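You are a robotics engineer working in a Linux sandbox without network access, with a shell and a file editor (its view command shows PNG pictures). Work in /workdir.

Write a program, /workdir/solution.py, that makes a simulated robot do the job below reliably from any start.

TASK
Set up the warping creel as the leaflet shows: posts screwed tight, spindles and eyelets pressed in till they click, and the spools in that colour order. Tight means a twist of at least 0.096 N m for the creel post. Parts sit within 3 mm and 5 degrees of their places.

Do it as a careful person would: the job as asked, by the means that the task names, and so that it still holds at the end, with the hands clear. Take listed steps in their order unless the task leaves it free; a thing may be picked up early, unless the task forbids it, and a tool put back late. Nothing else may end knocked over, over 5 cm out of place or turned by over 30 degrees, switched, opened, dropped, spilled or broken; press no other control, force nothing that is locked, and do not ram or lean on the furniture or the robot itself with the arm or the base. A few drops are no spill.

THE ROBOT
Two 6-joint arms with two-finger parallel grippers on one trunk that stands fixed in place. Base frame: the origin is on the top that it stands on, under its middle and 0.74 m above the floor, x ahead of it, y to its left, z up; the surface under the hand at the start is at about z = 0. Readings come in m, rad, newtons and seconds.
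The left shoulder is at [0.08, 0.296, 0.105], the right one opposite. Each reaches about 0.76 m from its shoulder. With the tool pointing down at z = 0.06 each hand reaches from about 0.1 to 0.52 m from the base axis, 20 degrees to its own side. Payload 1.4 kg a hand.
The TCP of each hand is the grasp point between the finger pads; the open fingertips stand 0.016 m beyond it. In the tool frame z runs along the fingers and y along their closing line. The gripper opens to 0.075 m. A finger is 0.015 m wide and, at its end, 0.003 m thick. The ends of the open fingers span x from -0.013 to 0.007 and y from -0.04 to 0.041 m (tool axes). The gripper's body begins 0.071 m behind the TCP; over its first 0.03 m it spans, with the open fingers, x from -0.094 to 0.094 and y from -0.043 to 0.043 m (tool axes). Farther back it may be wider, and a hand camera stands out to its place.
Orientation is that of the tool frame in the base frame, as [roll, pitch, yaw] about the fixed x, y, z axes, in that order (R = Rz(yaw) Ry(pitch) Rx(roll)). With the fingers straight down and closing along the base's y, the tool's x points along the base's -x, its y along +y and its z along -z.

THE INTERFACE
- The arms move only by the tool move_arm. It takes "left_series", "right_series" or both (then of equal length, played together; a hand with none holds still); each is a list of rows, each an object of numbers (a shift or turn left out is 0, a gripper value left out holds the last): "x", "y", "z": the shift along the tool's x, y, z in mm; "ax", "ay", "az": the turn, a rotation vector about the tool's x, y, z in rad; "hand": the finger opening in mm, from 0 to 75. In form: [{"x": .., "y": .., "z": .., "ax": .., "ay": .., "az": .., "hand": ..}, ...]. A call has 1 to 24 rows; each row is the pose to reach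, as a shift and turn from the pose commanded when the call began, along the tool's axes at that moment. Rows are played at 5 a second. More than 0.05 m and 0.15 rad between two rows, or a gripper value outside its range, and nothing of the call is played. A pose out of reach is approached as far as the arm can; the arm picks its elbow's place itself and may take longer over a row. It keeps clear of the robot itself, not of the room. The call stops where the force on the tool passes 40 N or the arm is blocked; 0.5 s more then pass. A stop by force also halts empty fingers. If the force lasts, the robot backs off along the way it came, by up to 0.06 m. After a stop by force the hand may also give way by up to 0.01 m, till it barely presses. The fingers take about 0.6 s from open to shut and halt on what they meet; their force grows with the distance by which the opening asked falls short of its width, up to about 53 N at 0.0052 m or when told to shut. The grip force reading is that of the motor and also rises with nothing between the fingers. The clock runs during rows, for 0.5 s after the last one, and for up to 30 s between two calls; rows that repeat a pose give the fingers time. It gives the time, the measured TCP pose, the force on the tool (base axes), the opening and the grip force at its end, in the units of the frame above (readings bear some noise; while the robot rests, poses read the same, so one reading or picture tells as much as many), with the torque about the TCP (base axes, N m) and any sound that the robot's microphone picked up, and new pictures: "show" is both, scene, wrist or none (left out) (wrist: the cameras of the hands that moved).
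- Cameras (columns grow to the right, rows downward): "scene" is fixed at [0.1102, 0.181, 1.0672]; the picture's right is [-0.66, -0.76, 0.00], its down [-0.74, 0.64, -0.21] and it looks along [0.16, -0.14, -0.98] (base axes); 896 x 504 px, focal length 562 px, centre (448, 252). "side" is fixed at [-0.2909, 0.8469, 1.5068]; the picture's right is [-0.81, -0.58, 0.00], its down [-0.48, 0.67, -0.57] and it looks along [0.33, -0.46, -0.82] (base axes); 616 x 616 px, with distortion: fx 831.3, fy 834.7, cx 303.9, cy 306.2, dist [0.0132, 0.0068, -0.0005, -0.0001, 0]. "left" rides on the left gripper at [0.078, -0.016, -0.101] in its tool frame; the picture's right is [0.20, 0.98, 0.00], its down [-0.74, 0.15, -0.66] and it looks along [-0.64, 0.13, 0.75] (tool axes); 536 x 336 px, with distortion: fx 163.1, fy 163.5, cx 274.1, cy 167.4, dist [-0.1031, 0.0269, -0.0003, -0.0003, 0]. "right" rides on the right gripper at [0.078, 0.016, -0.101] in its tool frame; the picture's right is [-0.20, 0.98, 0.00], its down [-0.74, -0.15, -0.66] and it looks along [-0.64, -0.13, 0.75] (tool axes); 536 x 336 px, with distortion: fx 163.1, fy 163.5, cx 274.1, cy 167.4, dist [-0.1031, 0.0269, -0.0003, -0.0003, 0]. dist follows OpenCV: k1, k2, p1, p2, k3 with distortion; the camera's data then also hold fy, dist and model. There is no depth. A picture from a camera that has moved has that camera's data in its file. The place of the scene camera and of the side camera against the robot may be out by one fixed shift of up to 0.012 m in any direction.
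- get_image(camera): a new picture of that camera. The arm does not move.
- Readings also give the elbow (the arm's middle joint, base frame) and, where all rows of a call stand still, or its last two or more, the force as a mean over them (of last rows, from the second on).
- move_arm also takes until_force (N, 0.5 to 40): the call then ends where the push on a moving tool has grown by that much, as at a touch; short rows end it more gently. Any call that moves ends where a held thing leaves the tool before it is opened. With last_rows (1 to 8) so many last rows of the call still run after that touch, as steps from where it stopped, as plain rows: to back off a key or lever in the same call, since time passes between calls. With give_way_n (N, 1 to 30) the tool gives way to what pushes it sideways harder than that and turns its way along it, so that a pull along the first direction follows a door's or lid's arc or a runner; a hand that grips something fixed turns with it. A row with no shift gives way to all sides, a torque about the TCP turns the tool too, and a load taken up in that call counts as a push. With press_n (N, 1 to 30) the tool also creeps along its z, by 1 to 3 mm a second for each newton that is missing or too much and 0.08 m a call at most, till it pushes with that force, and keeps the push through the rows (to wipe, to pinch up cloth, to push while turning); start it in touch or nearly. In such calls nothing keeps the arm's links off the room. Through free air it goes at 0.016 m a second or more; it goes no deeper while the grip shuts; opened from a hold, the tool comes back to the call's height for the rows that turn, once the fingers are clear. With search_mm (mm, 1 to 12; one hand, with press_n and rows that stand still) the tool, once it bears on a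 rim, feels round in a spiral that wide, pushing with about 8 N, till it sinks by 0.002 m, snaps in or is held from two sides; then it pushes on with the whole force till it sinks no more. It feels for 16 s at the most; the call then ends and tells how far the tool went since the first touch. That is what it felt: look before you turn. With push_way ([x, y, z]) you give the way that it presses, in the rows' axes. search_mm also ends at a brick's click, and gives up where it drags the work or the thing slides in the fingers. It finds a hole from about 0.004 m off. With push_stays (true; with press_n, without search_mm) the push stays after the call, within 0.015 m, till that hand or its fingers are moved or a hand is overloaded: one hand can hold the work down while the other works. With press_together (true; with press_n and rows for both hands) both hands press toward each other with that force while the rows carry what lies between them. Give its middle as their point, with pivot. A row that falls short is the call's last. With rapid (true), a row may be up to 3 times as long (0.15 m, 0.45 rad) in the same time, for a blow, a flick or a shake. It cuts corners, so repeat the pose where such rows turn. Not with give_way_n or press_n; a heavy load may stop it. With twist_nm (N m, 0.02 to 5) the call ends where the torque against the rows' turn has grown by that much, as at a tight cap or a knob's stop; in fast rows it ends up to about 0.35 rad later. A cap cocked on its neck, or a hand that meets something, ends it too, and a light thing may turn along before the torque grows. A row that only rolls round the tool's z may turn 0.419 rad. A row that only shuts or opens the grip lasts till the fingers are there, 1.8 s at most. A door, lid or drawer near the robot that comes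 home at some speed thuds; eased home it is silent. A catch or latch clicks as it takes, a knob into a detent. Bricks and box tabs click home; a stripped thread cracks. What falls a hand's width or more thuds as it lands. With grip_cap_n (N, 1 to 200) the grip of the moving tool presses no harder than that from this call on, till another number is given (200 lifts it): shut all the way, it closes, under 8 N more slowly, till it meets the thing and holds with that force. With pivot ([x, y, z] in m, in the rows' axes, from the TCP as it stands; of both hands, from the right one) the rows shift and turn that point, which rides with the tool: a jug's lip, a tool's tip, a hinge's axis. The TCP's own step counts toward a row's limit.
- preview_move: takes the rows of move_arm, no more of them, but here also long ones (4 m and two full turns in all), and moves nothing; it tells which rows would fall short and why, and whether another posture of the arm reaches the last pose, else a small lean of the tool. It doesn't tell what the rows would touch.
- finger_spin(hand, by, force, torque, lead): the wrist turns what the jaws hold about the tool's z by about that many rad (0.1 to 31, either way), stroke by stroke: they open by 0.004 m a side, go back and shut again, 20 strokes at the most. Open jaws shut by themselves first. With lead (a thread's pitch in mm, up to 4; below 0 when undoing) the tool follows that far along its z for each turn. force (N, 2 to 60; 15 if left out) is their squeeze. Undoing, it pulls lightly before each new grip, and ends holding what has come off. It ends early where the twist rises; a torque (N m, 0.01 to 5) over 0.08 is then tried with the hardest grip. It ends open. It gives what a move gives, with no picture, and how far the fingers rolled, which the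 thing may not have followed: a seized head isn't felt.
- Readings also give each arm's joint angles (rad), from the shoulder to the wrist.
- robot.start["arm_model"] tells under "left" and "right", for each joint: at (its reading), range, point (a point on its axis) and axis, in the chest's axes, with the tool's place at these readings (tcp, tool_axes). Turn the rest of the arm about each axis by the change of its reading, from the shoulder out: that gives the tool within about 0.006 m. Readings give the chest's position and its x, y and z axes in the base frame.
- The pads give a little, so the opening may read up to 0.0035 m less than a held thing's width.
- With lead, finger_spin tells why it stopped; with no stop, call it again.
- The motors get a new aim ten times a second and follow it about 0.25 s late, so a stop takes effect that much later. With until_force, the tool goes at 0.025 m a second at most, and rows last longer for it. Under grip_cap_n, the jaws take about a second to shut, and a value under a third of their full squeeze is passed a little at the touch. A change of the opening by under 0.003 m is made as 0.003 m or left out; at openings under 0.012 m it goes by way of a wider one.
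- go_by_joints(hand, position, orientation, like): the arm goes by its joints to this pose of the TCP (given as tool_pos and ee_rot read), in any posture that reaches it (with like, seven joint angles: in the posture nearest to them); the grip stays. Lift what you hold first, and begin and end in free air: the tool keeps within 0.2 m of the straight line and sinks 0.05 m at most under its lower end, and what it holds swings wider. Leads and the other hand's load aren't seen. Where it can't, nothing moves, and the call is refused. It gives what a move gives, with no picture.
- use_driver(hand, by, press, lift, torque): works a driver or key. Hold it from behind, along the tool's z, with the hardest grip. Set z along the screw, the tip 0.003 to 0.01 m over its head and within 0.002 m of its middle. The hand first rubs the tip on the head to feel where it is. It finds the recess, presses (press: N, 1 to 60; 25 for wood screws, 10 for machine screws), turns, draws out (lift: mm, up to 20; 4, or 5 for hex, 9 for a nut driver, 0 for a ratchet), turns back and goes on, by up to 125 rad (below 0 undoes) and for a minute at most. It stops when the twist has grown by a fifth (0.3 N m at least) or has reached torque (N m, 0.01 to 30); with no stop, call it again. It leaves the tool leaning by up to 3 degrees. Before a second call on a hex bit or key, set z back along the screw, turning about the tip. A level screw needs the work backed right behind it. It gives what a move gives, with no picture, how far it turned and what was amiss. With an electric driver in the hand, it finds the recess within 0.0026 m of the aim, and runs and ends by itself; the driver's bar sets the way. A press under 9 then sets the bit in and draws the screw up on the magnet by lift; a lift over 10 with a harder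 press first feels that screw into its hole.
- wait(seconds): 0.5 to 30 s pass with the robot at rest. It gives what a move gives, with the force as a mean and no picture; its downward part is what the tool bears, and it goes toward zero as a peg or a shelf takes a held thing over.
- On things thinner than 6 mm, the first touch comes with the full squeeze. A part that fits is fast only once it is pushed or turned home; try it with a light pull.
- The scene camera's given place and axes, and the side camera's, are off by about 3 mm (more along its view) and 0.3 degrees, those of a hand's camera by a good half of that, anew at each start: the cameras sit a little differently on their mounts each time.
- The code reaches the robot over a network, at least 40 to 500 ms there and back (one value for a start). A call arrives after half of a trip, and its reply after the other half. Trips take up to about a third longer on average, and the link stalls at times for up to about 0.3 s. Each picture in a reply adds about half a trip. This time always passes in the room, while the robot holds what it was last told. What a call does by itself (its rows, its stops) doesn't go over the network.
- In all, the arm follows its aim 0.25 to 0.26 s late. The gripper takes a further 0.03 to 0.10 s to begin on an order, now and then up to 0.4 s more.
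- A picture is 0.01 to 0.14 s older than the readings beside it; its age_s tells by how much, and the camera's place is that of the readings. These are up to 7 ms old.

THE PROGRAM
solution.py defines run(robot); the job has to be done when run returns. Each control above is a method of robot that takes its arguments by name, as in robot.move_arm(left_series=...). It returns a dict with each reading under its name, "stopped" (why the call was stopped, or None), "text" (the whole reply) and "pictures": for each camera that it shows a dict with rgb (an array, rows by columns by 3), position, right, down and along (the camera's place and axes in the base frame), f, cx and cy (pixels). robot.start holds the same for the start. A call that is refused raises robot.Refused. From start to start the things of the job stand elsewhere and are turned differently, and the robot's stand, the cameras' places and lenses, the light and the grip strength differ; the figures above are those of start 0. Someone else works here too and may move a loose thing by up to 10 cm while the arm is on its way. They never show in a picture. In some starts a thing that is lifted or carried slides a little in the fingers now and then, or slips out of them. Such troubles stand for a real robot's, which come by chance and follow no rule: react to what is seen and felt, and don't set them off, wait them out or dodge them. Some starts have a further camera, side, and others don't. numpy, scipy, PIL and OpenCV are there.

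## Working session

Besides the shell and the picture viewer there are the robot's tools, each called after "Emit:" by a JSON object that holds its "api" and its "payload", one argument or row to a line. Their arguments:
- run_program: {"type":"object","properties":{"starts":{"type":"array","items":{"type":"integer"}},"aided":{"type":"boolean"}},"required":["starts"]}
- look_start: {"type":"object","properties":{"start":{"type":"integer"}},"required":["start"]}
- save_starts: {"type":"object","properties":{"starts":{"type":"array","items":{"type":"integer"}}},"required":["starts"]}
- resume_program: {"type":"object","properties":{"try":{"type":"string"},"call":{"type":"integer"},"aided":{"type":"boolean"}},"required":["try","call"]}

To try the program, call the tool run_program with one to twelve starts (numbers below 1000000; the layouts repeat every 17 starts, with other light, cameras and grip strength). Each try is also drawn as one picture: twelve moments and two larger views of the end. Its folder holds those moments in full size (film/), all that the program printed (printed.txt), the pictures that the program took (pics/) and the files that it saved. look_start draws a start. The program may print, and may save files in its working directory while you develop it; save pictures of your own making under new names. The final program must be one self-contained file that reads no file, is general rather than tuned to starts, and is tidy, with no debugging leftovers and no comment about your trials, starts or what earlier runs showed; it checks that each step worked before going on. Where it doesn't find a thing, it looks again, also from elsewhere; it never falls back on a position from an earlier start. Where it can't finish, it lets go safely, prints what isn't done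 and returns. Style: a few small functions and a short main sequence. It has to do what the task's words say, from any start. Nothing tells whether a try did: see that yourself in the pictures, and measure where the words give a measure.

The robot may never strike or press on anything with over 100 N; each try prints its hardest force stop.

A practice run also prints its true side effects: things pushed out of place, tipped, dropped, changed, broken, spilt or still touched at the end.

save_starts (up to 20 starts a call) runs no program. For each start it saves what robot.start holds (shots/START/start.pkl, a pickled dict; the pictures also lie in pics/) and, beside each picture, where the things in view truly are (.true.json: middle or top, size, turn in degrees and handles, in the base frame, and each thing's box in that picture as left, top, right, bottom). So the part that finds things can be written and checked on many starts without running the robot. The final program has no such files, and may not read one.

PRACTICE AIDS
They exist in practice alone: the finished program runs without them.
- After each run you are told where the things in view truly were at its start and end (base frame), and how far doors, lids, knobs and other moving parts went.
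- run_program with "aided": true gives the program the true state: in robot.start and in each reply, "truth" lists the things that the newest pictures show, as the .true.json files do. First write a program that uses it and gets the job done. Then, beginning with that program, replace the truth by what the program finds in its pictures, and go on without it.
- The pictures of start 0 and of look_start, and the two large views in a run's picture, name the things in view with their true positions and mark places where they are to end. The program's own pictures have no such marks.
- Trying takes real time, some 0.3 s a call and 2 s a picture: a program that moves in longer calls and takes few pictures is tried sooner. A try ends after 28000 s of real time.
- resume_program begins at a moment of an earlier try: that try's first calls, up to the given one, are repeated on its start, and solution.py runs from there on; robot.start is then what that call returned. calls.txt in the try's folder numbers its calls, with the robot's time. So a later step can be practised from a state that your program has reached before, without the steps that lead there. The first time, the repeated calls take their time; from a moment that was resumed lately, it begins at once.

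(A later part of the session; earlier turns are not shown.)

```bash
cd /workdir; cat src/f_grasp.py src/e_plan.py
```

```text
from e_plan import *

# ---------------------------------------------------------------- choosing a grasp

PAD, HOVER, LIFT = -3 * MM, 12 * MM, 25 * MM
Grip = namedtuple('Grip', 'spots reaches width spare force entry release tilt endwise', defaults=[False])
# For each kind of thing: the spots (x, z) at which to hold it, how far beyond the TCP these may lie, its width, the spare
# opening, the squeeze, its heights over home as it enters its seat and as it is let go, and its tilt when put down.
GRIPS = {'post': Grip([(0, z) for z in (0.12, 0.135, 0.1, 0.08)], (0.006, 0.0105), 0.02, 0.022, 50, 0.011, 0.004, 90 * DEG),
         'spindle': Grip([(0, z) for z in (0.035, 0.02, 0.05, 0.07)], (0.008, 0.0115), 0.012, 0.016, 50, 0.017, 0.003, 95.3 * DEG),
         'eyelet': Grip([(0, 0.0065), (0, 0.0085)], (0.007, 0.009, 0.011), 0.019, 0.012, 30, 0.014, 0.005, 90 * DEG),
         'rail': Grip([(x, 0.011) for x in (0, 0.03, -0.03, 0.06, -0.06, 0.09, -0.09, 0.115, -0.115, 0.135, -0.135)],
                      (0.008,), 0.03, 0.014, 55, 0.012, 0.003, 0),
         **dict.fromkeys(COLOURS, Grip([(0, z) for z in (0.05, 0.06, 0.035)], (0.006,), 0.046, 0.014, 25, 0.088, 0.002, 0))}
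# Grips that serve only to get a thing out of a tight place.
MAKESHIFTS = {'eyelet': [GRIPS['eyelet']._replace(spots=[(0, -0.008), (0, -0.011)], width=0.012, spare=0.014),
                         GRIPS['eyelet']._replace(spots=[(0, -0.001)], width=0.026, endwise=True)]}
# The hold is the tool in the frame of the thing, once that frame is turned by the turn.
Grasp = namedtuple('Grasp', 'merit arm grip hold opening turn')


def grasp_pose(spot, lean, reach, endwise=False):
    """The tool in the frame of a thing that it holds."""
    return pose((spot[0], 0, spot[1]), X * np.pi / 2 * endwise) @ pose((0, 0, 0), Y * lean) @ DOWN @ pose((-PAD, 0, -reach))


def fits_hand(thing, holds):
    return thing.shape.distance(apply(holds, PALM[:, :3])).min(-1) > 0.016


def ease(arm, tools, opening, rise, ignore, least):
    """How well each of these tool poses, and the way straight up from it, suits the arm; -inf where it won't do."""
    merit = np.full(tools.shape[:-2], -np.inf)
    good = (np.abs(tools[..., 2, 1]) < 0.4) & (tools[..., 2, 2] < 0.1)
    good[good] = joint_room(inverse(inv(arm.foot()) @ tools[good], arm.side)) > -0.1
    if not good.any():
        return merit
    q = arm.posture(pose(Z * np.array([0, 3 * MM, rise / 2, rise])[:, None, None]) @ tools[good])
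    spare, gaps = room(q).min(0), np.zeros(q.shape[:2])
    fine = spare > 0.015
    for k in range(4):
        for part in np.array_split(np.flatnonzero(fine), fine.sum() // 200 + 1) if fine.any() else []:
            gaps[k, part] = clearance(arm, q[k, part], opening, ignore, alone=True)
        fine &= gaps[k] > least
    value = (np.interp(gaps[1:].min(0) / MM, [-5, 5, 15], [-5, 5.5, 6.5]) + np.interp(spare, [0, 0.08, 0.16], [-4.5, 0.8, 1.5])
             - 3 * np.abs(tools[good][:, 2, 1]) - tools[good][:, 2, 2])
    value -= sum(4 * (norm(q[0] - shunned, axis=1) < 0.35) for shunned in arm.shunned)
    merit[good] = np.where(fine, value, -np.inf)
    return merit


def rate(arm, thing, grip, places, holds, spare=0.7, rise=LIFT, step=10, least=0.5 * MM):
    """For each place of a thing and each hold, the merit of the best turn of the thing, and that turn."""
    turns = about_z(np.arange(0, 360, step if thing.shape.rods else 180) * DEG)
    if thing.shape.boxes:
        turns = np.vstack([turns @ pose((0, 0, 0), X * roll * DEG) for roll in (0, 3, -3, 6, -6)])
    merit = ease(arm, places[..., None, None, :, :] @ turns @ holds[:, None], grip.width + spare * grip.spare, rise, [thing], least)
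    merit -= 30 * np.abs(turns[:, 2, 1])
    return merit.max(-1), turns[merit.argmax(-1)]


def rate_at_seat(arm, thing, seat, holds, **options):
    grip = GRIPS[thing.kind]
    return rate(arm, thing, grip, seat.at(grip.release), holds, rise=grip.entry + HOVER - grip.release, **options)


class Reach:
    """The ways in which one arm can take a thing from where it is, with one grip."""

    def __init__(self, arm, thing, grip):
        self.arm, self.thing, self.grip = arm, thing, grip
        holds, cost, reach = map(np.array, zip(*[
            (grasp_pose(spot, lean * DEG, reach, grip.endwise), 0.3 * i + 150 * reach, reach) for i, spot in enumerate(grip.spots)
            for reach in grip.reaches for lean in ([0] if grip.endwise else range(-140, 141, 5))]))
        clear = fits_hand(thing, holds)
        self.holds, self.cost, self.plain = holds[clear], cost[clear], np.flatnonzero(reach[clear] == reach.max())

    @cached_property
    def picks(self):
        """The merit and turn of each hold where the thing is, and the opening; in a tight place that is narrower."""
        best, where = None, self.thing.pose
        for spare, least in ((1, 0.5 * MM), (0.4, 0), (0.3, -2 * MM)):
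            merit, turns = rate(self.arm, self.thing, self.grip, where, self.holds, spare, LIFT, 20 if where[2, 2] > 0.9 else 10, least)
            merit = merit - self.cost - 3 * (1 - spare)
            if best is None or merit.max() > best[0].max():
                best = merit, turns, self.grip.width + spare * self.grip.spare
            if best[0].max() > 1:
                break
        return best

    def grasp(self, merit, i):
        return Grasp(merit, self.arm, self.grip, self.holds[i], self.picks[2], self.picks[1][i])

    def direct(self, seat):
        """The best grasp that takes the thing to its seat, or None."""
        picks, best = self.picks[0], None
        order = np.argsort(-picks)[:np.isfinite(picks).sum()]
        for batch in np.array_split(order, len(order) // 16 + 1) if len(order) else []:
            if best and best.merit > picks[batch[0]] + 8:
                break
            merit = picks[batch] + rate_at_seat(self.arm, self.thing, seat, self.holds[batch])[0]
            if merit.max() > (best.merit if best else -np.inf):
                best = self.grasp(merit.max(), batch[merit.argmax()])
        return best

    def varied(self, merits):
        """A few of the best holds, no two with the same lean."""
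        chosen = []
        for i in np.argsort(-merits)[:np.isfinite(merits).sum()]:
            if (self.holds[chosen, :3, 2] @ self.holds[i, :3, 2] < np.cos(12 * DEG)).all():
                chosen.append(i)
        return np.array(chosen[:8 if self.grip.tilt else 3], int)


def resting_places(thing, n=400):
    """Poses in which a thing can be put down in the open, on the bare table or in a tray."""
    world, ground, size = thing.world, Ground(thing.world), norm(np.diff(thing.shape.bounds, axis=0))
    height = ground.at(GRID)
    flat = (world.bare & (height == 0)) | (np.abs(height - TRAY_FLOOR) < MM)
    spots = GRID[cv2.distanceTransform(flat.astype(np.uint8), cv2.DIST_L2, 3) * CELL > min(size / 2 + 0.02, 0.05)]
    spots = spots[np.min([norm(spots - at, axis=1) for at in SHOULDER.values()], 0) < 0.5]
    spots = spots[world.rng.integers(len(spots), size=n)]
    places = np.c_[spots[:, :2], world.rng.uniform(0, 2 * np.pi, n), [GRIPS[thing.kind].tilt] * n]
    places[:, :2] -= heading(places[:, 2])[:, :2] * np.sin(places[:, 3:]) * thing.shape.bounds.mean(0)[2]
    poses, balls = ground.rest(thing.shape, places), thing.shape.balls
    others = [other for other in world.things if other is not thing]
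    level = poses[:, 2, 3] - ground.at(spots) < 0.016
    return poses[level & (solid_gap(others, apply(poses, balls[:, :3]) + 0.008 * Z, balls[:, 3]) > 0.006)]


def rate_at_rest(arm, thing, grip, places, holds, **options):
    return rate(arm, thing, grip, places, holds, step=20 if grip.endwise else 180 if grip.tilt else 40, **options)


def by_way_of_rest(reaches, makeshifts, seat):
    """Grasps that take a thing to a resting place from which it can be taken to its seat, each with that place."""
    thing, grip = reaches[0].thing, reaches[0].grip
    places = resting_places(thing)
    onward = np.full(len(places), -np.inf)
    for reach in reaches:
        puts = np.full(len(reach.cost), -np.inf)
        puts[reach.plain] = rate_at_seat(reach.arm, thing, seat, reach.holds[reach.plain], step=20)[0] - reach.cost[reach.plain]
        holds = reach.varied(puts)
        if len(holds):
            onward = np.maximum(onward, (rate_at_rest(reach.arm, thing, grip, places, reach.holds[holds], spare=1)[0] + puts[holds]).max(1))
    onward -= 2 * norm(places[:, :3, 3] - thing.pose[:3, 3], axis=1)
    options = []
    for batch in np.array_split(np.argsort(-onward), len(places) // 40 + 1):
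        for reach in reaches + makeshifts:
            holds = reach.varied(reach.picks[0])
            if len(holds):
                puts = rate_at_rest(reach.arm, thing, reach.grip, places[batch], reach.holds[holds])[0]
                merit = onward[batch, None] + reach.picks[0][holds] + puts - (18 if reach in reaches else 20)
                i, k = np.unravel_index(merit.argmax(), merit.shape)
                options.append((reach.grasp(merit[i, k], holds[k]), places[batch[i]]))
        if any(np.isfinite(grasp.merit) for grasp, _ in options):
            break
    return options


def plan(thing, seat):
    """A grasp for a thing, and the place at which it is to be put down first, if it can't go straight to its seat."""
    reaches, makeshifts = ([Reach(arm, thing, grip) for arm in thing.world.arms for grip in grips]
                           for grips in ([GRIPS[thing.kind]], MAKESHIFTS.get(thing.kind, [])))
    options = [(grasp, None) for grasp in (reach.direct(seat) for reach in reaches) if grasp]
    if not any(grasp.merit > 10 for grasp, _ in options):
        options += by_way_of_rest(reaches, makeshifts, seat)
    return max((option for option in options if np.isfinite(option[0].merit)), key=lambda option: option[0].merit, default=(None, None))


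def stand_off(arm, tool, opening, distance=0.035):
    """The pose near this one from which the open hand has the clearest straight way to it."""
    ways = unit(np.array([Z, -tool[:3, 2], Z - tool[:3, 2], tool[:3, 0], tool[:3, 0] + Z, -tool[:3, 0] + Z, -tool[:3, 0]]))
    poses = pose(ways[:, None] * np.linspace(0.25, 1, 4)[:, None] * distance) @ tool
    q = arm.posture(poses)
    gaps = np.where(usable(q), clearance(arm, np.nan_to_num(q).reshape(-1, 6), opening).reshape(-1, 4), -1)
    merit = np.minimum(gaps.min(1), 4 * MM) + 0.1 * np.minimum(gaps[:, -1], 10 * MM) - 0.1 * MM * np.arange(len(ways))
    return poses[merit.argmax(), -1] if merit.max() > -0.5 else tool


def stroke(arm, post, hold):
    """The longest run of postures in which the hand turns clockwise with a post."""
    q = arm.posture(post.pose @ about_z(-np.arange(0, 720, 6.5) * DEG) @ hold)
    good = room(q) > 0.03
    if good.any():
        good[good] = clearance(arm, q[good], 0.04, [post], alone=True) > 6 * MM
    return q[max((run[good[run]] for run in np.split(np.arange(len(q)), np.flatnonzero(~good))), key=len)]


def turning_hold(post):
    """The arm and the hold that give the longest strokes with a post."""
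    holds = [grasp_pose((0, height), lean * DEG, 0) for lean in (0, -8, -16, -24, 8, 16, 24) for height in (0.125, 0.11, 0.09)]
    return max(((arm, hold) for arm in post.world.arms for hold in holds if fits_hand(post, hold)),
               key=lambda option: min(len(stroke(option[0], post, option[1])), 30) - 15 * abs(option[1][0, 2]))


def yielding(arm, q, point):
    """How far beyond postures q the joints have to be aimed for each newton that bears down on a point."""
    moments = joint_moments(link_frames(q, arm.side), apply(inv(arm.foot()), point), -Z)
    return moments * (1 / STIFFNESS + np.abs(arm.error[12:18]))


def push_poses(arm, point, n=2500):
    """Tool poses about a point in which the shut fingertips can bear down on it, and what each costs."""
    rng = arm.world.rng
    turns = pose((0, 0, 0), heading(rng.uniform(0, 2 * np.pi, n)) * rng.uniform(0, 1.1, (n, 1))) @ about_z(rng.uniform(0, 2 * np.pi, n)) @ DOWN
    tools = turns @ pose(np.clip(5 * turns[:, 2, :3], -1, 1) * [0.007, 0.003, 0] - [-0.002, 0, 0.016])
    q = arm.posture(pose(point + np.array([0, 0.016])[:, None, None] * Z) @ tools)
    good = (room(q) > 0.03).all(0)
    tools, q = tools[good], q[0, good]
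    give = yielding(arm, q, point) if len(q) else q
    cost = np.where(joint_room(q + 25 * give) > 0.02, 35 * norm(give, axis=1) + 0.1 * tools[:, 2, 2], np.inf)
    cost += 0.1 * (joint_room(q + 35 * give) < 0.02) + sum(0.1 * (norm(q - shunned, axis=1) < 0.35) for shunned in arm.shunned)
    best = np.argsort(cost)[:min(np.isfinite(cost).sum(), 40)]
    return [(cost[i], arm, tools[i]) for i in best if clearance(arm, arm.posture(pose(point + 0.012 * Z) @ tools[i])[None], 0, alone=True) > 7 * MM]
from d_arm import *

# ---------------------------------------------------------------- keeping clear

DOWN = np.diag([-1.0, 1, -1, 1])
TRANSIT = 25 * MM
WEIGHTS = np.array([1, 1, 1, 0.5, 0.5, 0.25])


def ball_gap(a, a_radii, b, b_radii):
    square = (a * a).sum(-1)[..., None] + (b * b).sum(-1)[..., None, :] - 2 * a @ np.swapaxes(b, -1, -2)
    return (np.sqrt(np.maximum(square, 0)) - a_radii[:, None] - b_radii).min((-1, -2))


def solid_gap(things, centres, radii, limit=0.06):
    """For each set of balls the least gap to the things and the table, up to a limit."""
    gaps = np.minimum(centres[..., 2] - radii, limit)
    reach = np.array([centres.reshape(-1, 3).min(0), centres.reshape(-1, 3).max(0)]) + np.outer([-1, 1], [radii.max() + limit] * 3)
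    for thing in things:
        m, (lo, hi) = thing.pose, thing.shape.bounds
        if (np.abs(apply(m, (lo + hi) / 2) - reach.mean(0)) > (np.abs(m[:3, :3]) @ (hi - lo) + reach[1] - reach[0]) / 2).any():
            continue
        local = apply(inv(m), centres)
        near = np.maximum(lo - local, local - hi).max(-1) - radii < gaps
        gaps[near] = np.minimum(gaps[near], thing.shape.distance(local[near]) - np.broadcast_to(radii, near.shape)[near])
    return gaps.min(-1)


def clearance(arm, q, opening=None, ignore=(), load=None, alone=False):
    """Least gap of the arm to anything, at postures q; load is a shape and its pose in the hand."""
    frames, world = arm.frames(q), arm.world
    things = [thing for thing in world.things if thing not in ignore and thing is not arm.held]
    hand = hand_balls(arm.side, arm.opening if opening is None else opening)
    hand[2 * len(FINGER):, 3] += 4 * MM
    if load:
        balls = load[0].balls
        hand = np.vstack([hand, np.c_[apply(load[1], balls[:, :3]), balls[:, 3]]])
    centres, radii = apply(frames[-1], hand[:, :3]), hand[:, 3]
    links = np.concatenate([apply(frames[i], balls[:, :3]) for i, balls in LINK_BALLS.items()], -2)
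    link_radii = np.concatenate([balls[:, 3] for balls in LINK_BALLS.values()])
    outer = (hand[:, 2] > -0.125) & ((np.arange(len(hand)) % 3 == 0) | (radii > 0.015))
    gaps = [solid_gap(things, centres, radii),
            solid_gap([thing for thing in things if thing.kind != 'foot'], links, link_radii + 10 * MM),
            ball_gap(centres[:, outer], radii[outer], links[:, :10], link_radii[:10] + 12 * MM * (np.arange(10) < 4))]
    if not alone:
        gaps.append(ball_gap(np.concatenate([centres[:, outer], links], 1), np.r_[radii[outer], link_radii] + 20 * MM,
                             *(part[::2] for part in arm.other.balls(arm.other.q))))
    return np.min(gaps, 0)


def load_of(arm):
    return arm.held and (arm.held.shape, inv(arm.hand.pose) @ arm.held.pose)


def room(q):
    """Angle left to a joint's limit, a stretched elbow or a wrist near the shoulder's axis; negative beyond them."""
    wrist = (LINKS[1, 0] + LINKS[2, 2] * np.sin(q[..., 1]) + norm(LINKS[3]) * np.sin(q[..., 1] + q[..., 2] + 1.3306)
             + LINKS[4, 0] * np.cos(q[..., 1:4].sum(-1)))
    return np.fmin(joint_room(q), np.minimum(3 * (wrist - 0.035), q[..., 2] + 1.17))


def usable(q):
    return room(q) > 0.015


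def detours(arm, start, goal):
    """Postures that a way from start to goal might pass through."""
    rng, tools = np.random.default_rng(0), []
    for m in (arm.tool(start), arm.tool(goal)):
        inward = unit((SHOULDER[arm.side] - m[:3, 3]) * [1, 1, 0])
        tools += [pose(Z * up + back * inward) @ m for up in (0.04, 0.08, 0.14, 0.2) for back in (0, 0.05)]
        tools += [m @ pose(step) for step in (-0.05 * X, 0.09 * X, -0.05 * Z, -0.09 * Z)]
    return np.vstack([np.clip(arm.posture(np.array(tools)), LOW + 0.05, HIGH - 0.05),
                      [q - up * np.array([0, 1, 0.3, 0, 0, 0]) for q in (start, goal, (start + goal) / 2) for up in (0.15, 0.3, 0.5)],
                      start + rng.uniform(-0.2, 1.2, (60, 6)) * (goal - start) + rng.normal([0, -0.3, -0.2, 0, 0, 0], 0.25, (60, 6))])


def route(arm, goal, margin, slope):
    """Corners of a way through free air to a posture, or None; the gap kept grows by slope from both ends."""
    load, ends = load_of(arm), np.array([arm.q, goal])
    gaps, places = clearance(arm, ends, load=load), forward(ends, arm.side)

    def free(a, b):
        q = np.linspace(a, b, 3 * len(arm.sweep(a, b)) + 4)
        m = forward(q, arm.side)[:, None]
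        away = norm((m - places)[..., :3, 3], axis=-1) + 0.03 * norm((m - places)[..., :3, :3], axis=(-1, -2))
        wanted = np.minimum((gaps - 4 * MM + slope * away).min(1), margin)
        return (usable(q) | (away.min(1) < 0.05)).all() and all(
            (clearance(arm, q[k::3], load=load) >= wanted[k::3]).all() for k in (1, 2, 0))

    if free(*ends):
        return [goal]
    vias = detours(arm, *ends)
    vias = vias[usable(vias)]
    points = np.vstack([ends, vias[clearance(arm, vias, load=load) > 0.6 * margin]])
    length = norm((points[:, None] - points) * WEIGHTS, axis=-1) ** 1.3 + 0.1
    checked = np.eye(len(points), dtype=bool)
    for _ in range(150):
        way, before = [1], dijkstra(length, indices=0, return_predecessors=True)[1]
        while way[0] > 0:
            way.insert(0, before[way[0]])
        if way[0] < 0:
            break
        for a, b in zip(way, way[1:]):
            if not (checked[a, b] or free(points[a], points[b])):
                length[a, b] = length[b, a] = 0
                break
            checked[a, b] = checked[b, a] = True
        else:
            return list(points[way[1:]])
    return None


def travel(arm, goal):
    """Go through free air to a posture; tells whether the arm got there."""
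    if joint_room(goal) <= 0:
        return False
    for margin, slope, step in ((TRANSIT, 0.2, 35 * MM), (0.5 * TRANSIT, 0.06, 18 * MM)):
        corners = route(arm, goal, margin, slope)
        if corners:
            rows = [q for a, b in zip([arm.q] + corners, corners) for q in (*arm.sweep(a, b, step), b)]
            last_leg = goal - [arm.q, *corners][-2]
            if not arm.play(rows):
                return False
            arm.learn(last_leg)
            return True
    return False


def set_opening(arm, opening):
    """Give the empty hand an opening, at a place that has room for it; tells whether it could."""
    if abs(opening - arm.opening) < 2 * MM:
        return True
    places = np.vstack([arm.q, detours(arm, arm.q, arm.q)])
    gaps = np.min([clearance(arm, np.nan_to_num(places), each) for each in np.linspace(arm.opening, opening, 5)], 0)
    return (gaps[0] > 8 * MM or any(travel(arm, q) for q in places[usable(places) & (gaps > 15 * MM)][:3])) and arm.grip(opening, 30)


def effort(arm, q):
    return norm((q - arm.q) * WEIGHTS, axis=-1)


def aloft(arm, q):
    """Which postures keep the arm well clear of what is known, and above small things that aren't."""
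    centres, radii = arm.balls(q)
    return (clearance(arm, q, load=load_of(arm)) > TRANSIT) & ((centres[..., 2] - radii).min(1) > 0.045)


def hidden(arm, points, eyes):
    """For each eye the share of the points that things or the other arm hide from it."""
    (centres, radii), count = arm.other.balls(arm.other.q), 0
    for point in points:
        rays = unit(eyes - point)
        along = np.maximum(rays @ (centres - point).T, 0)
        behind_arm = np.square(centres - point).sum(1) - along ** 2 < (radii + 0.06 * along + 2 * MM) ** 2
        count = count + (behind_arm.any(1) | (arm.world.cast(point, rays)[0] < norm(eyes - point, axis=1)))
    return count / len(points)


def viewpoints(arm, points, distances, others, sideways=False):
    """Free postures, the best first, from which the hand's camera sees points, and from another side than other eyes."""
    rng, n, target = arm.world.rng, 9000 if sideways else 1500, points[0]
    lean, away = rng.uniform(0.5, 1.55, n) if sideways else 0.7 * np.sqrt(rng.uniform(0, 1, n)), rng.uniform(*distances, n)
    eye = pose(target, heading(rng.uniform(0, 2 * np.pi, n)) * lean[:, None]) @ about_z(rng.uniform(0, 2 * np.pi, n)) @ pose(Z * away[:, None])
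    aside = rng.normal([-0.4, 0, 0], [0.06, 0.3 if sideways else 0.1, 0], (n, 3))
    q = arm.posture(eye @ DOWN @ pose((0, 0, 0), aside) @ inv(arm.camera.local))
    good = np.flatnonzero(room(q) > 0.08)[:n // 12]
    good = good[[free for i in range(0, len(good), 100) for free in aloft(arm, q[good[i:i + 100]])]]
    rays = eye[good, :3, 2]
    cost = 0.2 * effort(arm, q[good]) + 4 * hidden(arm, points, eye[good, :3, 3]) + 8 * away[good] + (1 - rays[:, 2]) * (not sideways)
    for other in others:
        cost += 3 * np.maximum((0.95 if sideways else 0.45) - norm(np.cross(rays, unit(other - target)), axis=1), 0)
    return q[good[np.argsort(cost)]]
```

```bash
cd /workdir; cat src/c2_find.py src/d_arm.py
```

```text
from c_track import *

# ---------------------------------------------------------------- finding things in pictures

COLOURS = ('blue', 'red', 'yellow', 'white')
UPRIGHT, LYING, UPSIDE_DOWN = (0, 0), (90 * DEG, 7 * DEG), (180 * DEG, 0)
# The tilts (with their spread) at which a kind of thing may be met.
STANCES = {'leaflet': [(30 * DEG, 0.3 * DEG)], 'post': [UPRIGHT, UPRIGHT, LYING], 'spindle': [LYING, LYING, LYING, UPRIGHT],
           'eyelet': [LYING, LYING, LYING, UPRIGHT, UPSIDE_DOWN], **dict.fromkeys(COLOURS, [UPRIGHT, UPRIGHT, LYING])}
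FIELD = np.array([[-0.05, -0.65], [0.68, 1.0]])
CELL = 5 * MM
GRID = np.stack(np.meshgrid(*(np.arange(lo + CELL / 2, hi, CELL) for lo, hi in FIELD.T), [0]), -1)[:, :, 0]
RIVALS = TINTS[[COLOUR[name] for name in ('table', 'cherry', 'birch', 'china', 'blue', 'red', 'yellow')]]


def in_field(points):
    return ((points[..., :2] > FIELD[0]) & (points[..., :2] < FIELD[1])).all(-1)


def bare_table(view):
    """The cells of the grid at which a view shows the bare table."""
    pixels = view.project(GRID)
    return view.shows(pixels) & (view.sample(view.table(), pixels, cv2.INTER_NEAREST) > 0)


def on_map(grid, points):
    """Values of a map of the field at points."""
    size = np.array(grid.shape[::-1])
    cell = np.clip((points[..., :2] - FIELD[0]) / (FIELD[1] - FIELD[0]) * size, 0, size - 1).astype(int)
    return grid[cell[..., 1], cell[..., 0]]


class Ground:
    """The height of the table and of the flat things on it."""

    def __init__(self, world):
        self.heights = np.zeros(np.rint((FIELD[1] - FIELD[0]) / MM).astype(int)[::-1], np.float32)
        tops = [apply(thing.pose, [(lo[0], lo[1], hi[2]), (hi[0], lo[1], hi[2]), hi, (lo[0], hi[1], hi[2])])
                for thing in world.things if thing.pose[2, 2] > 0.99 for lo, hi in thing.shape.boxes]
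        for top in sorted((top for top in tops if top[0, 2] < 0.06), key=lambda top: top[0, 2]):
            cv2.fillConvexPoly(self.heights, np.rint((top[:, :2] - FIELD[0]) / MM).astype(np.int32), float(top[:, 2].mean()))

    def at(self, points):
        return on_map(self.heights, points)

    def rest(self, shape, places):
        """Poses of a shape let down at places (x, y, yaw, tilt); an upright peg is taken to stand in a hole."""
        m = pose(places[:, :3] * [1, 1, 0], Z * places[:, 2:3]) @ pose((0, 0, 0), Y * places[:, 3:4])
        if shape.rods:
            z, radius = np.array([(z, r) for z0, z1, r, _ in shape.rods for z in np.linspace(z0, z1, 5)]).T
            axis = apply(m, z[:, None] * Z)
            m[:, 2, 3] = (self.at(axis) + radius * np.abs(np.sin(places[:, 3:4])) - axis[..., 2]).max(1)
        m[:, 2, 3] = np.where(np.cos(places[:, 3]) > 0.8, self.at(places), m[:, 2, 3])
        return m


def clutter_gap(world, ground):
    """A map of the distance from whatever is large and is neither bare table nor a known thing."""
    eye = np.array([0.3, 0.2, 50])
    covered = world.cast(eye, unit(GRID - eye).reshape(-1, 3))[0].reshape(world.bare.shape) < norm(GRID - eye, axis=2) - MM
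    other = ~(world.bare | covered | (ground.at(GRID) > 0))
    large = cv2.morphologyEx(other.astype(np.uint8), cv2.MORPH_OPEN, cv2.getStructuringElement(cv2.MORPH_ELLIPSE, (12, 12)))
    return cv2.distanceTransform(1 - large, cv2.DIST_L2, 3) * CELL


class Clues:
    """The edges of a view that the known things don't account for, next to pixels of a shape's colour."""

    def __init__(self, world, view, shape):
        self.view, self.shape, size = view, shape, view.mask.shape[::-1]
        grid = np.stack(np.meshgrid(*(np.arange(1.5, n, 4) for n in size)), -1)
        rays = view.rays(grid)
        depth, colour = world.cast(view.pose[:3, 3], rays)
        depth = np.minimum(depth, 9)
        self.depth, within, paper = (cv2.resize(a.reshape(grid.shape[:2]).astype(np.float32), size) for a in
                                     (depth, in_field(view.pose[:3, 3] + rays * depth[:, None]), colour == COLOUR['label']))
        self.known = view.mask | (paper > 0.1)
        self.explain(world, world.seen)
        self.table, bare, smooth = np.zeros_like(view.mask), view.table() * (within > 0.5), view.balanced()
        if bare.any():
            cv2.fillConvexPoly(self.table, cv2.convexHull(cv2.findNonZero(bare)), 1)
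        self.table = cv2.dilate(self.table, np.ones((25, 25))) * (within > 0.5)
        tint, light = chroma(smooth), smooth.mean(2) - LEVELS[shape.colour].mean()
        own, *others = (np.square(tint - each) @ np.ones(3, np.float32) for each in (TINTS[shape.colour], *RIVALS))
        vivid = float(norm(TINTS[shape.colour]))
        self.likeness = np.exp(-0.5 * (own / (0.13 + 0.3 * vivid) ** 2 + np.maximum(own - np.min(others, 0), 0) / 0.2 ** 2
                                       + np.minimum(light + 0.45, 0) ** 2 / (0.15 + 0.8 * vivid) ** 2)) * (paper < 0.1)
        dx, dy = (cv2.Scharr(view.log, -1, *order) / 32 for order in ((1, 0), (0, 1)))
        field = np.stack([(dx * dx - dy * dy).sum(2), 2 * (dx * dy).sum(2)], -1) / ((dx * dx + dy * dy).sum(2) + 0.07 ** 2)[..., None]
        field *= (cv2.dilate(self.likeness, np.ones((5, 5))) * (self.known == 0))[..., None]
        self.field, self.blur = field, None

    def explain(self, world, things):
        """Rule out the edges of these things as clues."""
        if things:
            edges = Edges(world, self.view, things)
            for pixel, normal, length in zip(edges.pixels, edges.normal, edges.length):
                ends = np.rint(pixel + np.outer([-0.6, 0.6], normal[::-1] * [1, -1]) * length).astype(int)
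                cv2.line(self.known, tuple(ends[0]), tuple(ends[1]), 1, 2)

    def blurred(self, blur):
        if blur != self.blur:
            self.blur, self.soft = blur, np.clip(cv2.GaussianBlur(self.field, (0, 0), blur) * (0.75 + 0.6 * blur), -1, 1)
        return self.soft

    def sees(self, points, pixels):
        behind = norm(points - self.view.pose[:3, 3], axis=-1) - self.view.sample(self.depth, pixels)
        return self.view.shows(pixels) & (behind < 0.008)

    def filling(self, poses):
        """For each pose how many points of the core the view should show, and how many have the right colour."""
        points = apply(poses, self.shape.core)
        pixels = self.view.project(points)
        shown = self.sees(points, pixels)
        return np.stack([shown.sum(1), (shown * np.minimum(2 * self.view.sample(self.likeness, pixels), 1)).sum(1)])

    def support(self, poses, blur):
        """For each pose the length of outline that the view should show, and how much of it it does show."""
        view, rows, out = self.view, self.shape.sketch, np.zeros((2, len(poses)))
        inside = view.shows(view.project(apply(poses, rows[::9, :3]))).any(1)
        poses = poses[inside]
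        eye = np.einsum('nji,nj->ni', poses[:, :3, :3], view.pose[:3, 3] - poses[:, :3, 3])
        if self.shape.rods:
            poses, eye = poses @ about_z(np.arctan2(eye[:, 1], eye[:, 0])), np.c_[norm(eye[:, :2], axis=1), 0 * eye[:, 0], eye[:, 2]]
        sight = eye[:, None] - rows[:, :3]
        faces = np.stack([(sight * rows[:, 6:9]).sum(2), (sight * rows[:, 9:12]).sum(2)]) / norm(sight, axis=2)
        facing = (faces.max(0) > 0.12) * np.where((faces.min(0) > 0.2) & bool(self.shape.rods), 0.4, 1)
        points = apply(poses, rows[:, :3])
        pixels = view.project(points)
        along = view.project(apply(poses, rows[:, :3] + rows[:, 3:6])) - pixels
        length = norm(along, axis=2) + 1e-6
        c, s = np.moveaxis(along, -1, 0) / length
        field, fresh = view.sample(self.blurred(blur), pixels), view.sample(self.known, pixels, cv2.INTER_NEAREST) == 0
        response = field[..., 0] * (s * s - c * c) - field[..., 1] * 2 * c * s
        if self.shape.rods:
            across = unit(view.project(apply(poses, rows[:, :3] + MM * (rows[:, 6:9] + rows[:, 9:12]))) - pixels) * (0.8 + blur)
            step = view.sample(self.likeness, pixels - across) - view.sample(self.likeness, pixels + across)
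            response = np.maximum(response, np.minimum(1.3 * step, 1) - 0.2)
        weight = facing * self.sees(points, pixels) * np.minimum(length, 6) / 6
        out[:, inside] = (weight * np.where(fresh, 1, 0.5)).sum(1), (weight * fresh * response).sum(1)
        return out

    def guesses(self, ground, stances, rng, n=3000):
        """Places (x, y, yaw, tilt, its spread) at which a piece of the shape's outline would lie on an edge of the view."""
        view, field = self.view, self.blurred(1.5)
        odds = (np.square(field).sum(2) * self.table).ravel().astype(float) + 1e-12
        row, column = np.unravel_index(rng.choice(len(odds), n, p=odds / odds.sum()), self.table.shape)
        pixels, angle = np.c_[column, row].astype(float), np.arctan2(*field[row, column].T[::-1]) / 2 + np.pi / 2
        rays, beside = (r / np.maximum(-r[:, 2:], 0.05) for r in (view.rays(pixels), view.rays(pixels + heading(angle)[:, :2])))
        tilt, sway = np.array(stances)[rng.integers(len(stances), size=n)].T
        tilt = tilt + sway * rng.normal(size=n)
        piece = self.shape.sketch[rng.integers(len(self.shape.sketch), size=n)]
        tangent = np.einsum('nij,nj->ni', pose((0, 0, 0), Y * tilt[:, None])[:, :3, :3], piece[:, 3:6])
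        yaw = np.arctan2(*(beside - rays).T[1::-1]) - np.arctan2(*tangent.T[1::-1]) + np.pi * rng.integers(2, size=n)
        places = np.c_[view.pose[:2, 3] + rays[:, :2] * view.pose[2, 3], yaw, tilt, sway]
        for _ in range(2):
            points = apply(ground.rest(self.shape, places), piece[:, None, :3])[:, 0]
            places[:, :2] += view.pose[:2, 3] + rays[:, :2] * (view.pose[2, 3] - points[:, 2:]) - points[:, :2]
        return places


class Search:
    """A search in some views for things of a kind that aren't yet known."""

    def __init__(self, world, views, kind, keep=48):
        self.world, self.shape, self.ground = world, SHAPES[kind], Ground(world)
        self.clues = [Clues(world, view, self.shape) for view in views]
        self.plain = np.clip(clutter_gap(world, self.ground) / 0.035, 0.15, 1)
        self.rng, (lo, hi) = world.rng, self.shape.bounds
        self.ends, self.size = np.array([lo, hi]) * (Z if self.shape.rods else 1), norm(hi - lo)
        seeds = []
        for clue in self.clues:
            places = clue.guesses(self.ground, STANCES.get(kind, [UPRIGHT]), self.rng)
            seeds.append(self.choose(places, keep, 1.5, [clue]))
        self.places = np.vstack(seeds)
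        for blur, step, share in ((3, 5, 2), (3, 3.5, 1), (1.5, 2.5, 1), (1.5, 1.5, 0.7), (0.7, 1, 0.5), (0.7, 0.5, 0.5)):
            self.places = self.choose(self.places, int(share * keep), blur)
            for _ in range(3):
                self.improve(blur, step * MM)

    def support(self, places, blur, clues=None):
        poses = self.ground.rest(self.shape, places)
        support = sum(clue.support(poses, blur) for clue in clues or self.clues)
        if self.shape.rods:
            shown, right = sum(clue.filling(poses) for clue in self.clues)
            support[1] *= (0.3 + 0.7 * right / (shown + 1)) * on_map(self.plain, places)
        return support

    def merit(self, places, *arguments):
        return np.where(in_field(places), [-0.25, 1] @ self.support(places, *arguments), -np.inf)

    def choose(self, places, n, *arguments):
        """The best places, no two of them alike."""
        marks, chosen = apply(self.ground.rest(self.shape, places), self.ends), []
        for i in np.argsort(-self.merit(places, *arguments))[:12 * n]:
            if len(chosen) < n and (norm(marks[chosen] - marks[i], axis=2).max(1) > 0.008 + 0.08 * self.size).all():
                chosen.append(i)
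        return places[chosen]

    def improve(self, blur, step, n=8):
        tries, rng = np.repeat(self.places[:, None], n, 1), self.rng
        slide = heading(tries[:, 1, 2] + np.pi / 2 * rng.integers(2, size=len(tries)))[:, :2]
        tries[:, 1, :2] += slide * rng.normal(size=(len(tries), 1)) * 0.15 * self.size
        moves = rng.normal(size=tries.shape) * step * (np.arange(n) > 1)[:, None]
        tries[..., :3] += moves[..., :3] * [1, 1, 1.5 / self.size]
        tries[..., 3] += moves[..., 3] * 200 * tries[..., 4]
        self.places = tries[np.arange(len(tries)), self.merit(tries.reshape(-1, 5), blur).reshape(-1, n).argmax(1)]

    def best(self):
        """The likeliest pose that is left, with the outline that the views should show of it and do show."""
        for clue in self.clues:
            clue.explain(self.world, [thing for thing in self.world.things if thing.shape is self.shape])
        poses, merit = self.ground.rest(self.shape, self.places), self.merit(self.places, 0.7)
        if self.shape.rods:
            for thing in self.world.seen:
                merit[(thing.shape.distance(apply(inv(thing.pose) @ poses, self.shape.core[-3:])) < -MM).any(1)] = -np.inf
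        i = merit.argmax()
        return poses[i], *self.support(self.places[i:i + 1], 0.7)[:, 0] * np.isfinite(merit[i])
from c2_find import *

# ---------------------------------------------------------------- the arms

MASSES = ((1, (0, 0, 0.13), 1.2), (2, (0.12, 0, 0.055), 1.0), (3, (0.06, 0, 0.05), 0.47), (4, (0, 0, 0), 0.4),
          (5, (0.06, 0, -0.013), 0.5))
FRICTION = np.array([0.25, 0.55, 0.55, 0.42, 0.38, 0.4]) * DEG
# How far each joint trails its aim by friction and for a N m of weight, and how well that is known beforehand.
LAG = np.c_[FRICTION, np.array([0, 0, -0.05, 0.1, -0.5, 0]) * DEG]
LAG_DOUBT = np.c_[0.2 * FRICTION, np.array([0.01, 0.03, 0.04, 0.3, 0.8, 0.8]) * DEG]
STIFFNESS, RUN_UP = np.array([80, 80, 80, 10, 10, 10]), 1.2 * DEG
# An arm's unknowns: shift and turn of its foot, and for each joint its offset, its give for a N m and its play.
ARM_MEAN = np.r_[spread(5, 0, -1, 0, -0.3, 0), np.array([0, 0, 0, 0.5, 0, 0, 0, .05, .06, .8, 1.2, 1, .2, .05, 0, 0, 0, 0]) * DEG]
ARM_DOUBT = np.r_[spread(12, 8, 5, .5, .6, .6), np.array([.8, .8, .8, 2.5, 1.6, 1.6, 0, .05, .06, .4, .6, .6, .1, .05, .05, .1, .1, .1]) * DEG]
HAND_DOUBT = spread(0.6, 0.6, 0.6, 0.17, 0.17, 0.17)


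def joint_moments(frames, point, force):
    """Moment about each joint of a force at a point."""
    return np.stack([(np.cross(point - m[..., :3, 3], force) * (m[..., :3, :3] @ axis)).sum(-1)
                     for m, axis in zip(frames, AXES)], -1)


def weight_moments(frames):
    return sum(joint_moments(frames, frames[i][..., :3, :3] @ centre + frames[i][..., :3, 3], -9.81 * mass * Z)
               * (np.arange(6) <= i) for i, centre, mass in MASSES)


def between(a, b, step, turn):
    """Poses on the straight way from a to b, no more than a step and a turn apart."""
    move = twist(inv(a) @ b)
    n = int(max(norm(move[:3]) / step, norm(move[3:]) / turn)) + 1
    share = np.arange(1, n + 1)[:, None] / n
    return a @ pose(share * move[:3], share * move[3:])


def picture_pose(picture):
    return frame(picture['position'], picture['right'], picture['along'])


class Arm(Node):
    """An arm: where its tool truly is for a posture as read, and the moves that take it to a posture."""

    def __init__(self, world, robot, side):
        super().__init__(world, np.eye(4), ARM_DOUBT)
        self.robot, self.side, self.error, self.held, self.clicks = robot, side, ARM_MEAN.copy(), None, 0
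        self.hand = Node(world, np.eye(4), HAND_DOUBT, self)
        self.aim, self.adrift, self.shunned = self.reading(robot.start), False, []
        self.lag, self.lag_cov = LAG.copy(), np.square(LAG_DOUBT)[:, None] * np.eye(2)
        self.q, self.slack, self.way = inverse(self.aim, side), np.zeros(6), np.zeros(6)
        self.camera = Node(world, inv(self.aim) @ picture_pose(robot.start['pictures'][side]),
                           spread(1.5, 1.5, 1.5, 0.2, 0.2, 0.2), self.hand)
        self.read(robot.start)

    @property
    def other(self):
        return next(arm for arm in self.world.arms if arm is not self)

    def reading(self, reply):
        return pose(reply[self.side + '_tool_pos'], Rotation.from_euler('xyz', reply[self.side + '_ee_rot']).as_rotvec())

    def read(self, reply):
        q = inverse(self.reading(reply), self.side)
        keep = np.exp(-norm(q - self.q) / 0.6)
        self.world.forget(self.hand, keep, HAND_DOUBT * np.sqrt(1 - keep ** 2))
        self.hand.local = pose(*np.split(keep * twist(self.hand.local), 2))
        self.slack = np.clip(self.slack + (q - self.q) / (0.2 * DEG), -1, 1)
        self.q, self.reply, self.opening = q, reply, reply[self.side + '_opening']
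        self.strain = np.nan_to_num(inverse(self.aim, self.side) - q)
        self.force = np.array(reply.get(self.side + '_mean force', reply[self.side + '_wrist_force']))
        self.shift(0)

    def foot(self):
        return pose(SHOULDER[self.side] + self.error[:3], self.error[3:6]) @ pose(-SHOULDER[self.side])

    def bend(self, q, load=0):
        """How far the joints truly stand from their readings."""
        offset, give, play = self.error[6:].reshape(3, 6)
        return offset + give * (weight_moments(link_frames(q, self.side)) + load) - play * self.slack

    def frames(self, q, load=0):
        """True frames of the links and the tool at postures q."""
        foot = self.foot()
        return [foot @ m for m in link_frames(q + self.bend(q, load), self.side)]

    def tool(self, q):
        return self.frames(q)[-1] @ self.hand.local

    def posture(self, tool):
        """Joint readings that truly put the tool at these poses; NaN where out of reach."""
        real = inverse(inv(self.foot()) @ tool @ inv(self.hand.local), self.side)
        return real - self.bend(np.nan_to_num(real) - self.error[6:12])

    def shift(self, step):
        self.error = self.error + step
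        self.links = self.frames(self.q, STIFFNESS * (np.clip(self.strain, -1.5 * FRICTION, 1.5 * FRICTION) - self.strain))
        self.local = self.links[-1]

    def sensitivity(self):
        turn, tcp = self.local[:3, :3], self.local[:3, 3]
        axes = [*np.eye(3), *(m[:3, :3] @ axis for m, axis in zip(self.links, AXES))]
        points = [SHOULDER[self.side]] * 3 + [m[:3, 3] for m in self.links]
        turns = np.array([np.r_[np.cross(a, tcp - p) @ turn, a @ turn] for a, p in zip(axes, points)]).T
        joints = turns[:, 3:]
        return np.hstack([np.vstack([turn.T, np.zeros((3, 3))]), turns,
                          joints * weight_moments(self.links), -joints * self.slack])

    def balls(self, q, opening=None):
        """Centres (for each posture) and radii of the balls that fill the hand and the links."""
        frames = self.frames(q)
        groups = [(frames[-1], hand_balls(self.side, self.opening if opening is None else opening))]
        groups += [(frames[i], balls) for i, balls in LINK_BALLS.items()]
        return (np.concatenate([apply(m, balls[:, :3]) for m, balls in groups], -2),
                np.concatenate([balls[:, 3] for _, balls in groups]))

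    def call(self, aims, opening=None, **options):
        """Play up to 24 aims for the tool, as read; tells whether all were played."""
        steps = [twist(inv(self.aim) @ m) * np.repeat([1000, 1], 3) for m in aims]
        grip = {} if opening is None else {'hand': float(np.clip(opening / MM, 0, 75))}
        rows = [dict(zip(('x', 'y', 'z', 'ax', 'ay', 'az'), step.tolist()), **grip) for step in steps]
        reply = self.robot.move_arm(**{self.side + '_series': rows}, **options)
        self.clicks += 'snap' in reply['text'] or 'click' in reply['text']
        whole = not reply['stopped'] and 'out of reach' not in reply['text']
        self.aim = aims[-1] if whole else self.reading(reply)
        for arm in self.world.arms:
            arm.adrift |= not whole
            arm.read(reply)
        return whole

    def take_aim(self):
        """After a stop the robot's aim is not known exactly: give it a new one, the pose at which the arm stands."""
        position, orientation, like = (list(self.reply[self.side + name]) for name in ('_tool_pos', '_ee_rot', '_joint angles'))
        try:
            reply = self.robot.go_by_joints(hand=self.side, position=position, orientation=orientation, like=like)
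        except self.robot.Refused:
            return
        self.aim, self.adrift = self.reading(self.reply), bool(reply['stopped'])
        self.read(reply)

    def burdens(self, q):
        return np.c_[self.way, weight_moments(link_frames(q, self.side))]

    def learn(self, moved):
        """Note how far the joints that have just moved freely trail their aims."""
        burdens = self.burdens(self.q)
        reach = np.einsum('jab,jb->ja', self.lag_cov, burdens) * (np.abs(moved) > 2 * DEG)[:, None]
        gain = reach / ((reach * burdens).sum(1) + (0.4 * DEG) ** 2)[:, None]
        self.lag = self.lag + gain * (self.strain - (self.lag * burdens).sum(1))[:, None]
        self.lag_cov = self.lag_cov - gain[:, :, None] * reach[:, None]

    def play(self, postures, opening=None, rest=1, **options):
        """Go through postures, aiming beyond each by what friction, weight and play hold back."""
        aims = []
        for before, q in zip([self.q, *postures], postures):
            self.way = np.clip(self.way + (q - before) / (0.12 * DEG), -1, 1)
            beyond = (self.lag * self.burdens(q)).sum(1) + self.error[18:] * (self.way - self.slack)
            aims.append(forward(np.clip(q + beyond, LOW + 0.003, HIGH - 0.003), self.side))
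        return self.steer(aims + aims[-1:] * rest, opening, **options)

    def steer(self, aims, opening=None, **options):
        """Play any number of aims, with rows put between those that lie too far apart."""
        if self.adrift:
            self.take_aim()
        rows = []
        for before, aim in zip([self.aim, *aims], aims):
            rows += list(between(before, aim, 0.045, 0.14))
        return all(self.call(rows[i:i + 24], opening, **options) for i in range(0, len(rows), 24))

    def move(self, tool, step=12 * MM):
        """Take the tool straight to a true pose; tells whether it could."""
        postures = self.line(tool, step)
        return bool((joint_room(postures) > 0).all()) and self.play(postures)

    def creep(self, tool):
        """Take the tool to a true pose by a slow run-up from above, long enough for every joint to come unstuck."""
        goal, above = self.posture(np.array([tool, pose(8 * MM * Z) @ tool]))
        raising = np.sign(joint_moments(link_frames(goal, self.side), tool[:3, 3], Z) + 1e-3)
        start = np.where(np.abs(above - goal) > RUN_UP, above, goal + RUN_UP * raising).clip(LOW + 0.01, HIGH - 0.01)
        return min(joint_room(goal), joint_room(start)) > 0 and self.play(
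            [*self.sweep(self.q, start, 12 * MM), *np.linspace(start, goal, 5)])

    def grip(self, opening, force=200):
        return self.call([self.aim] * (6 if opening == 0 else 3), opening, grip_cap_n=force)

    def sweep(self, a, b, step=35 * MM):
        """Postures from a to b, close enough together to be rows."""
        fine = np.linspace(a, b, 41)
        m = forward(fine, self.side)
        turn = Rotation.from_matrix(np.swapaxes(m[:-1, :3, :3], 1, 2) @ m[1:, :3, :3]).magnitude()
        cost = np.r_[0, np.cumsum(np.maximum(norm(np.diff(m[:, :3, 3], axis=0), axis=1) / step, turn / 0.115) + 1e-9)]
        return a + (b - a) * np.interp(np.linspace(0, cost[-1], int(cost[-1]) + 2)[1:], cost, np.linspace(0, 1, 41))[:, None]

    def line(self, tool, step=12 * MM):
        """Postures that take the tool straight to a true pose."""
        return self.posture(between(self.hand.pose, tool, step, 0.1))
```

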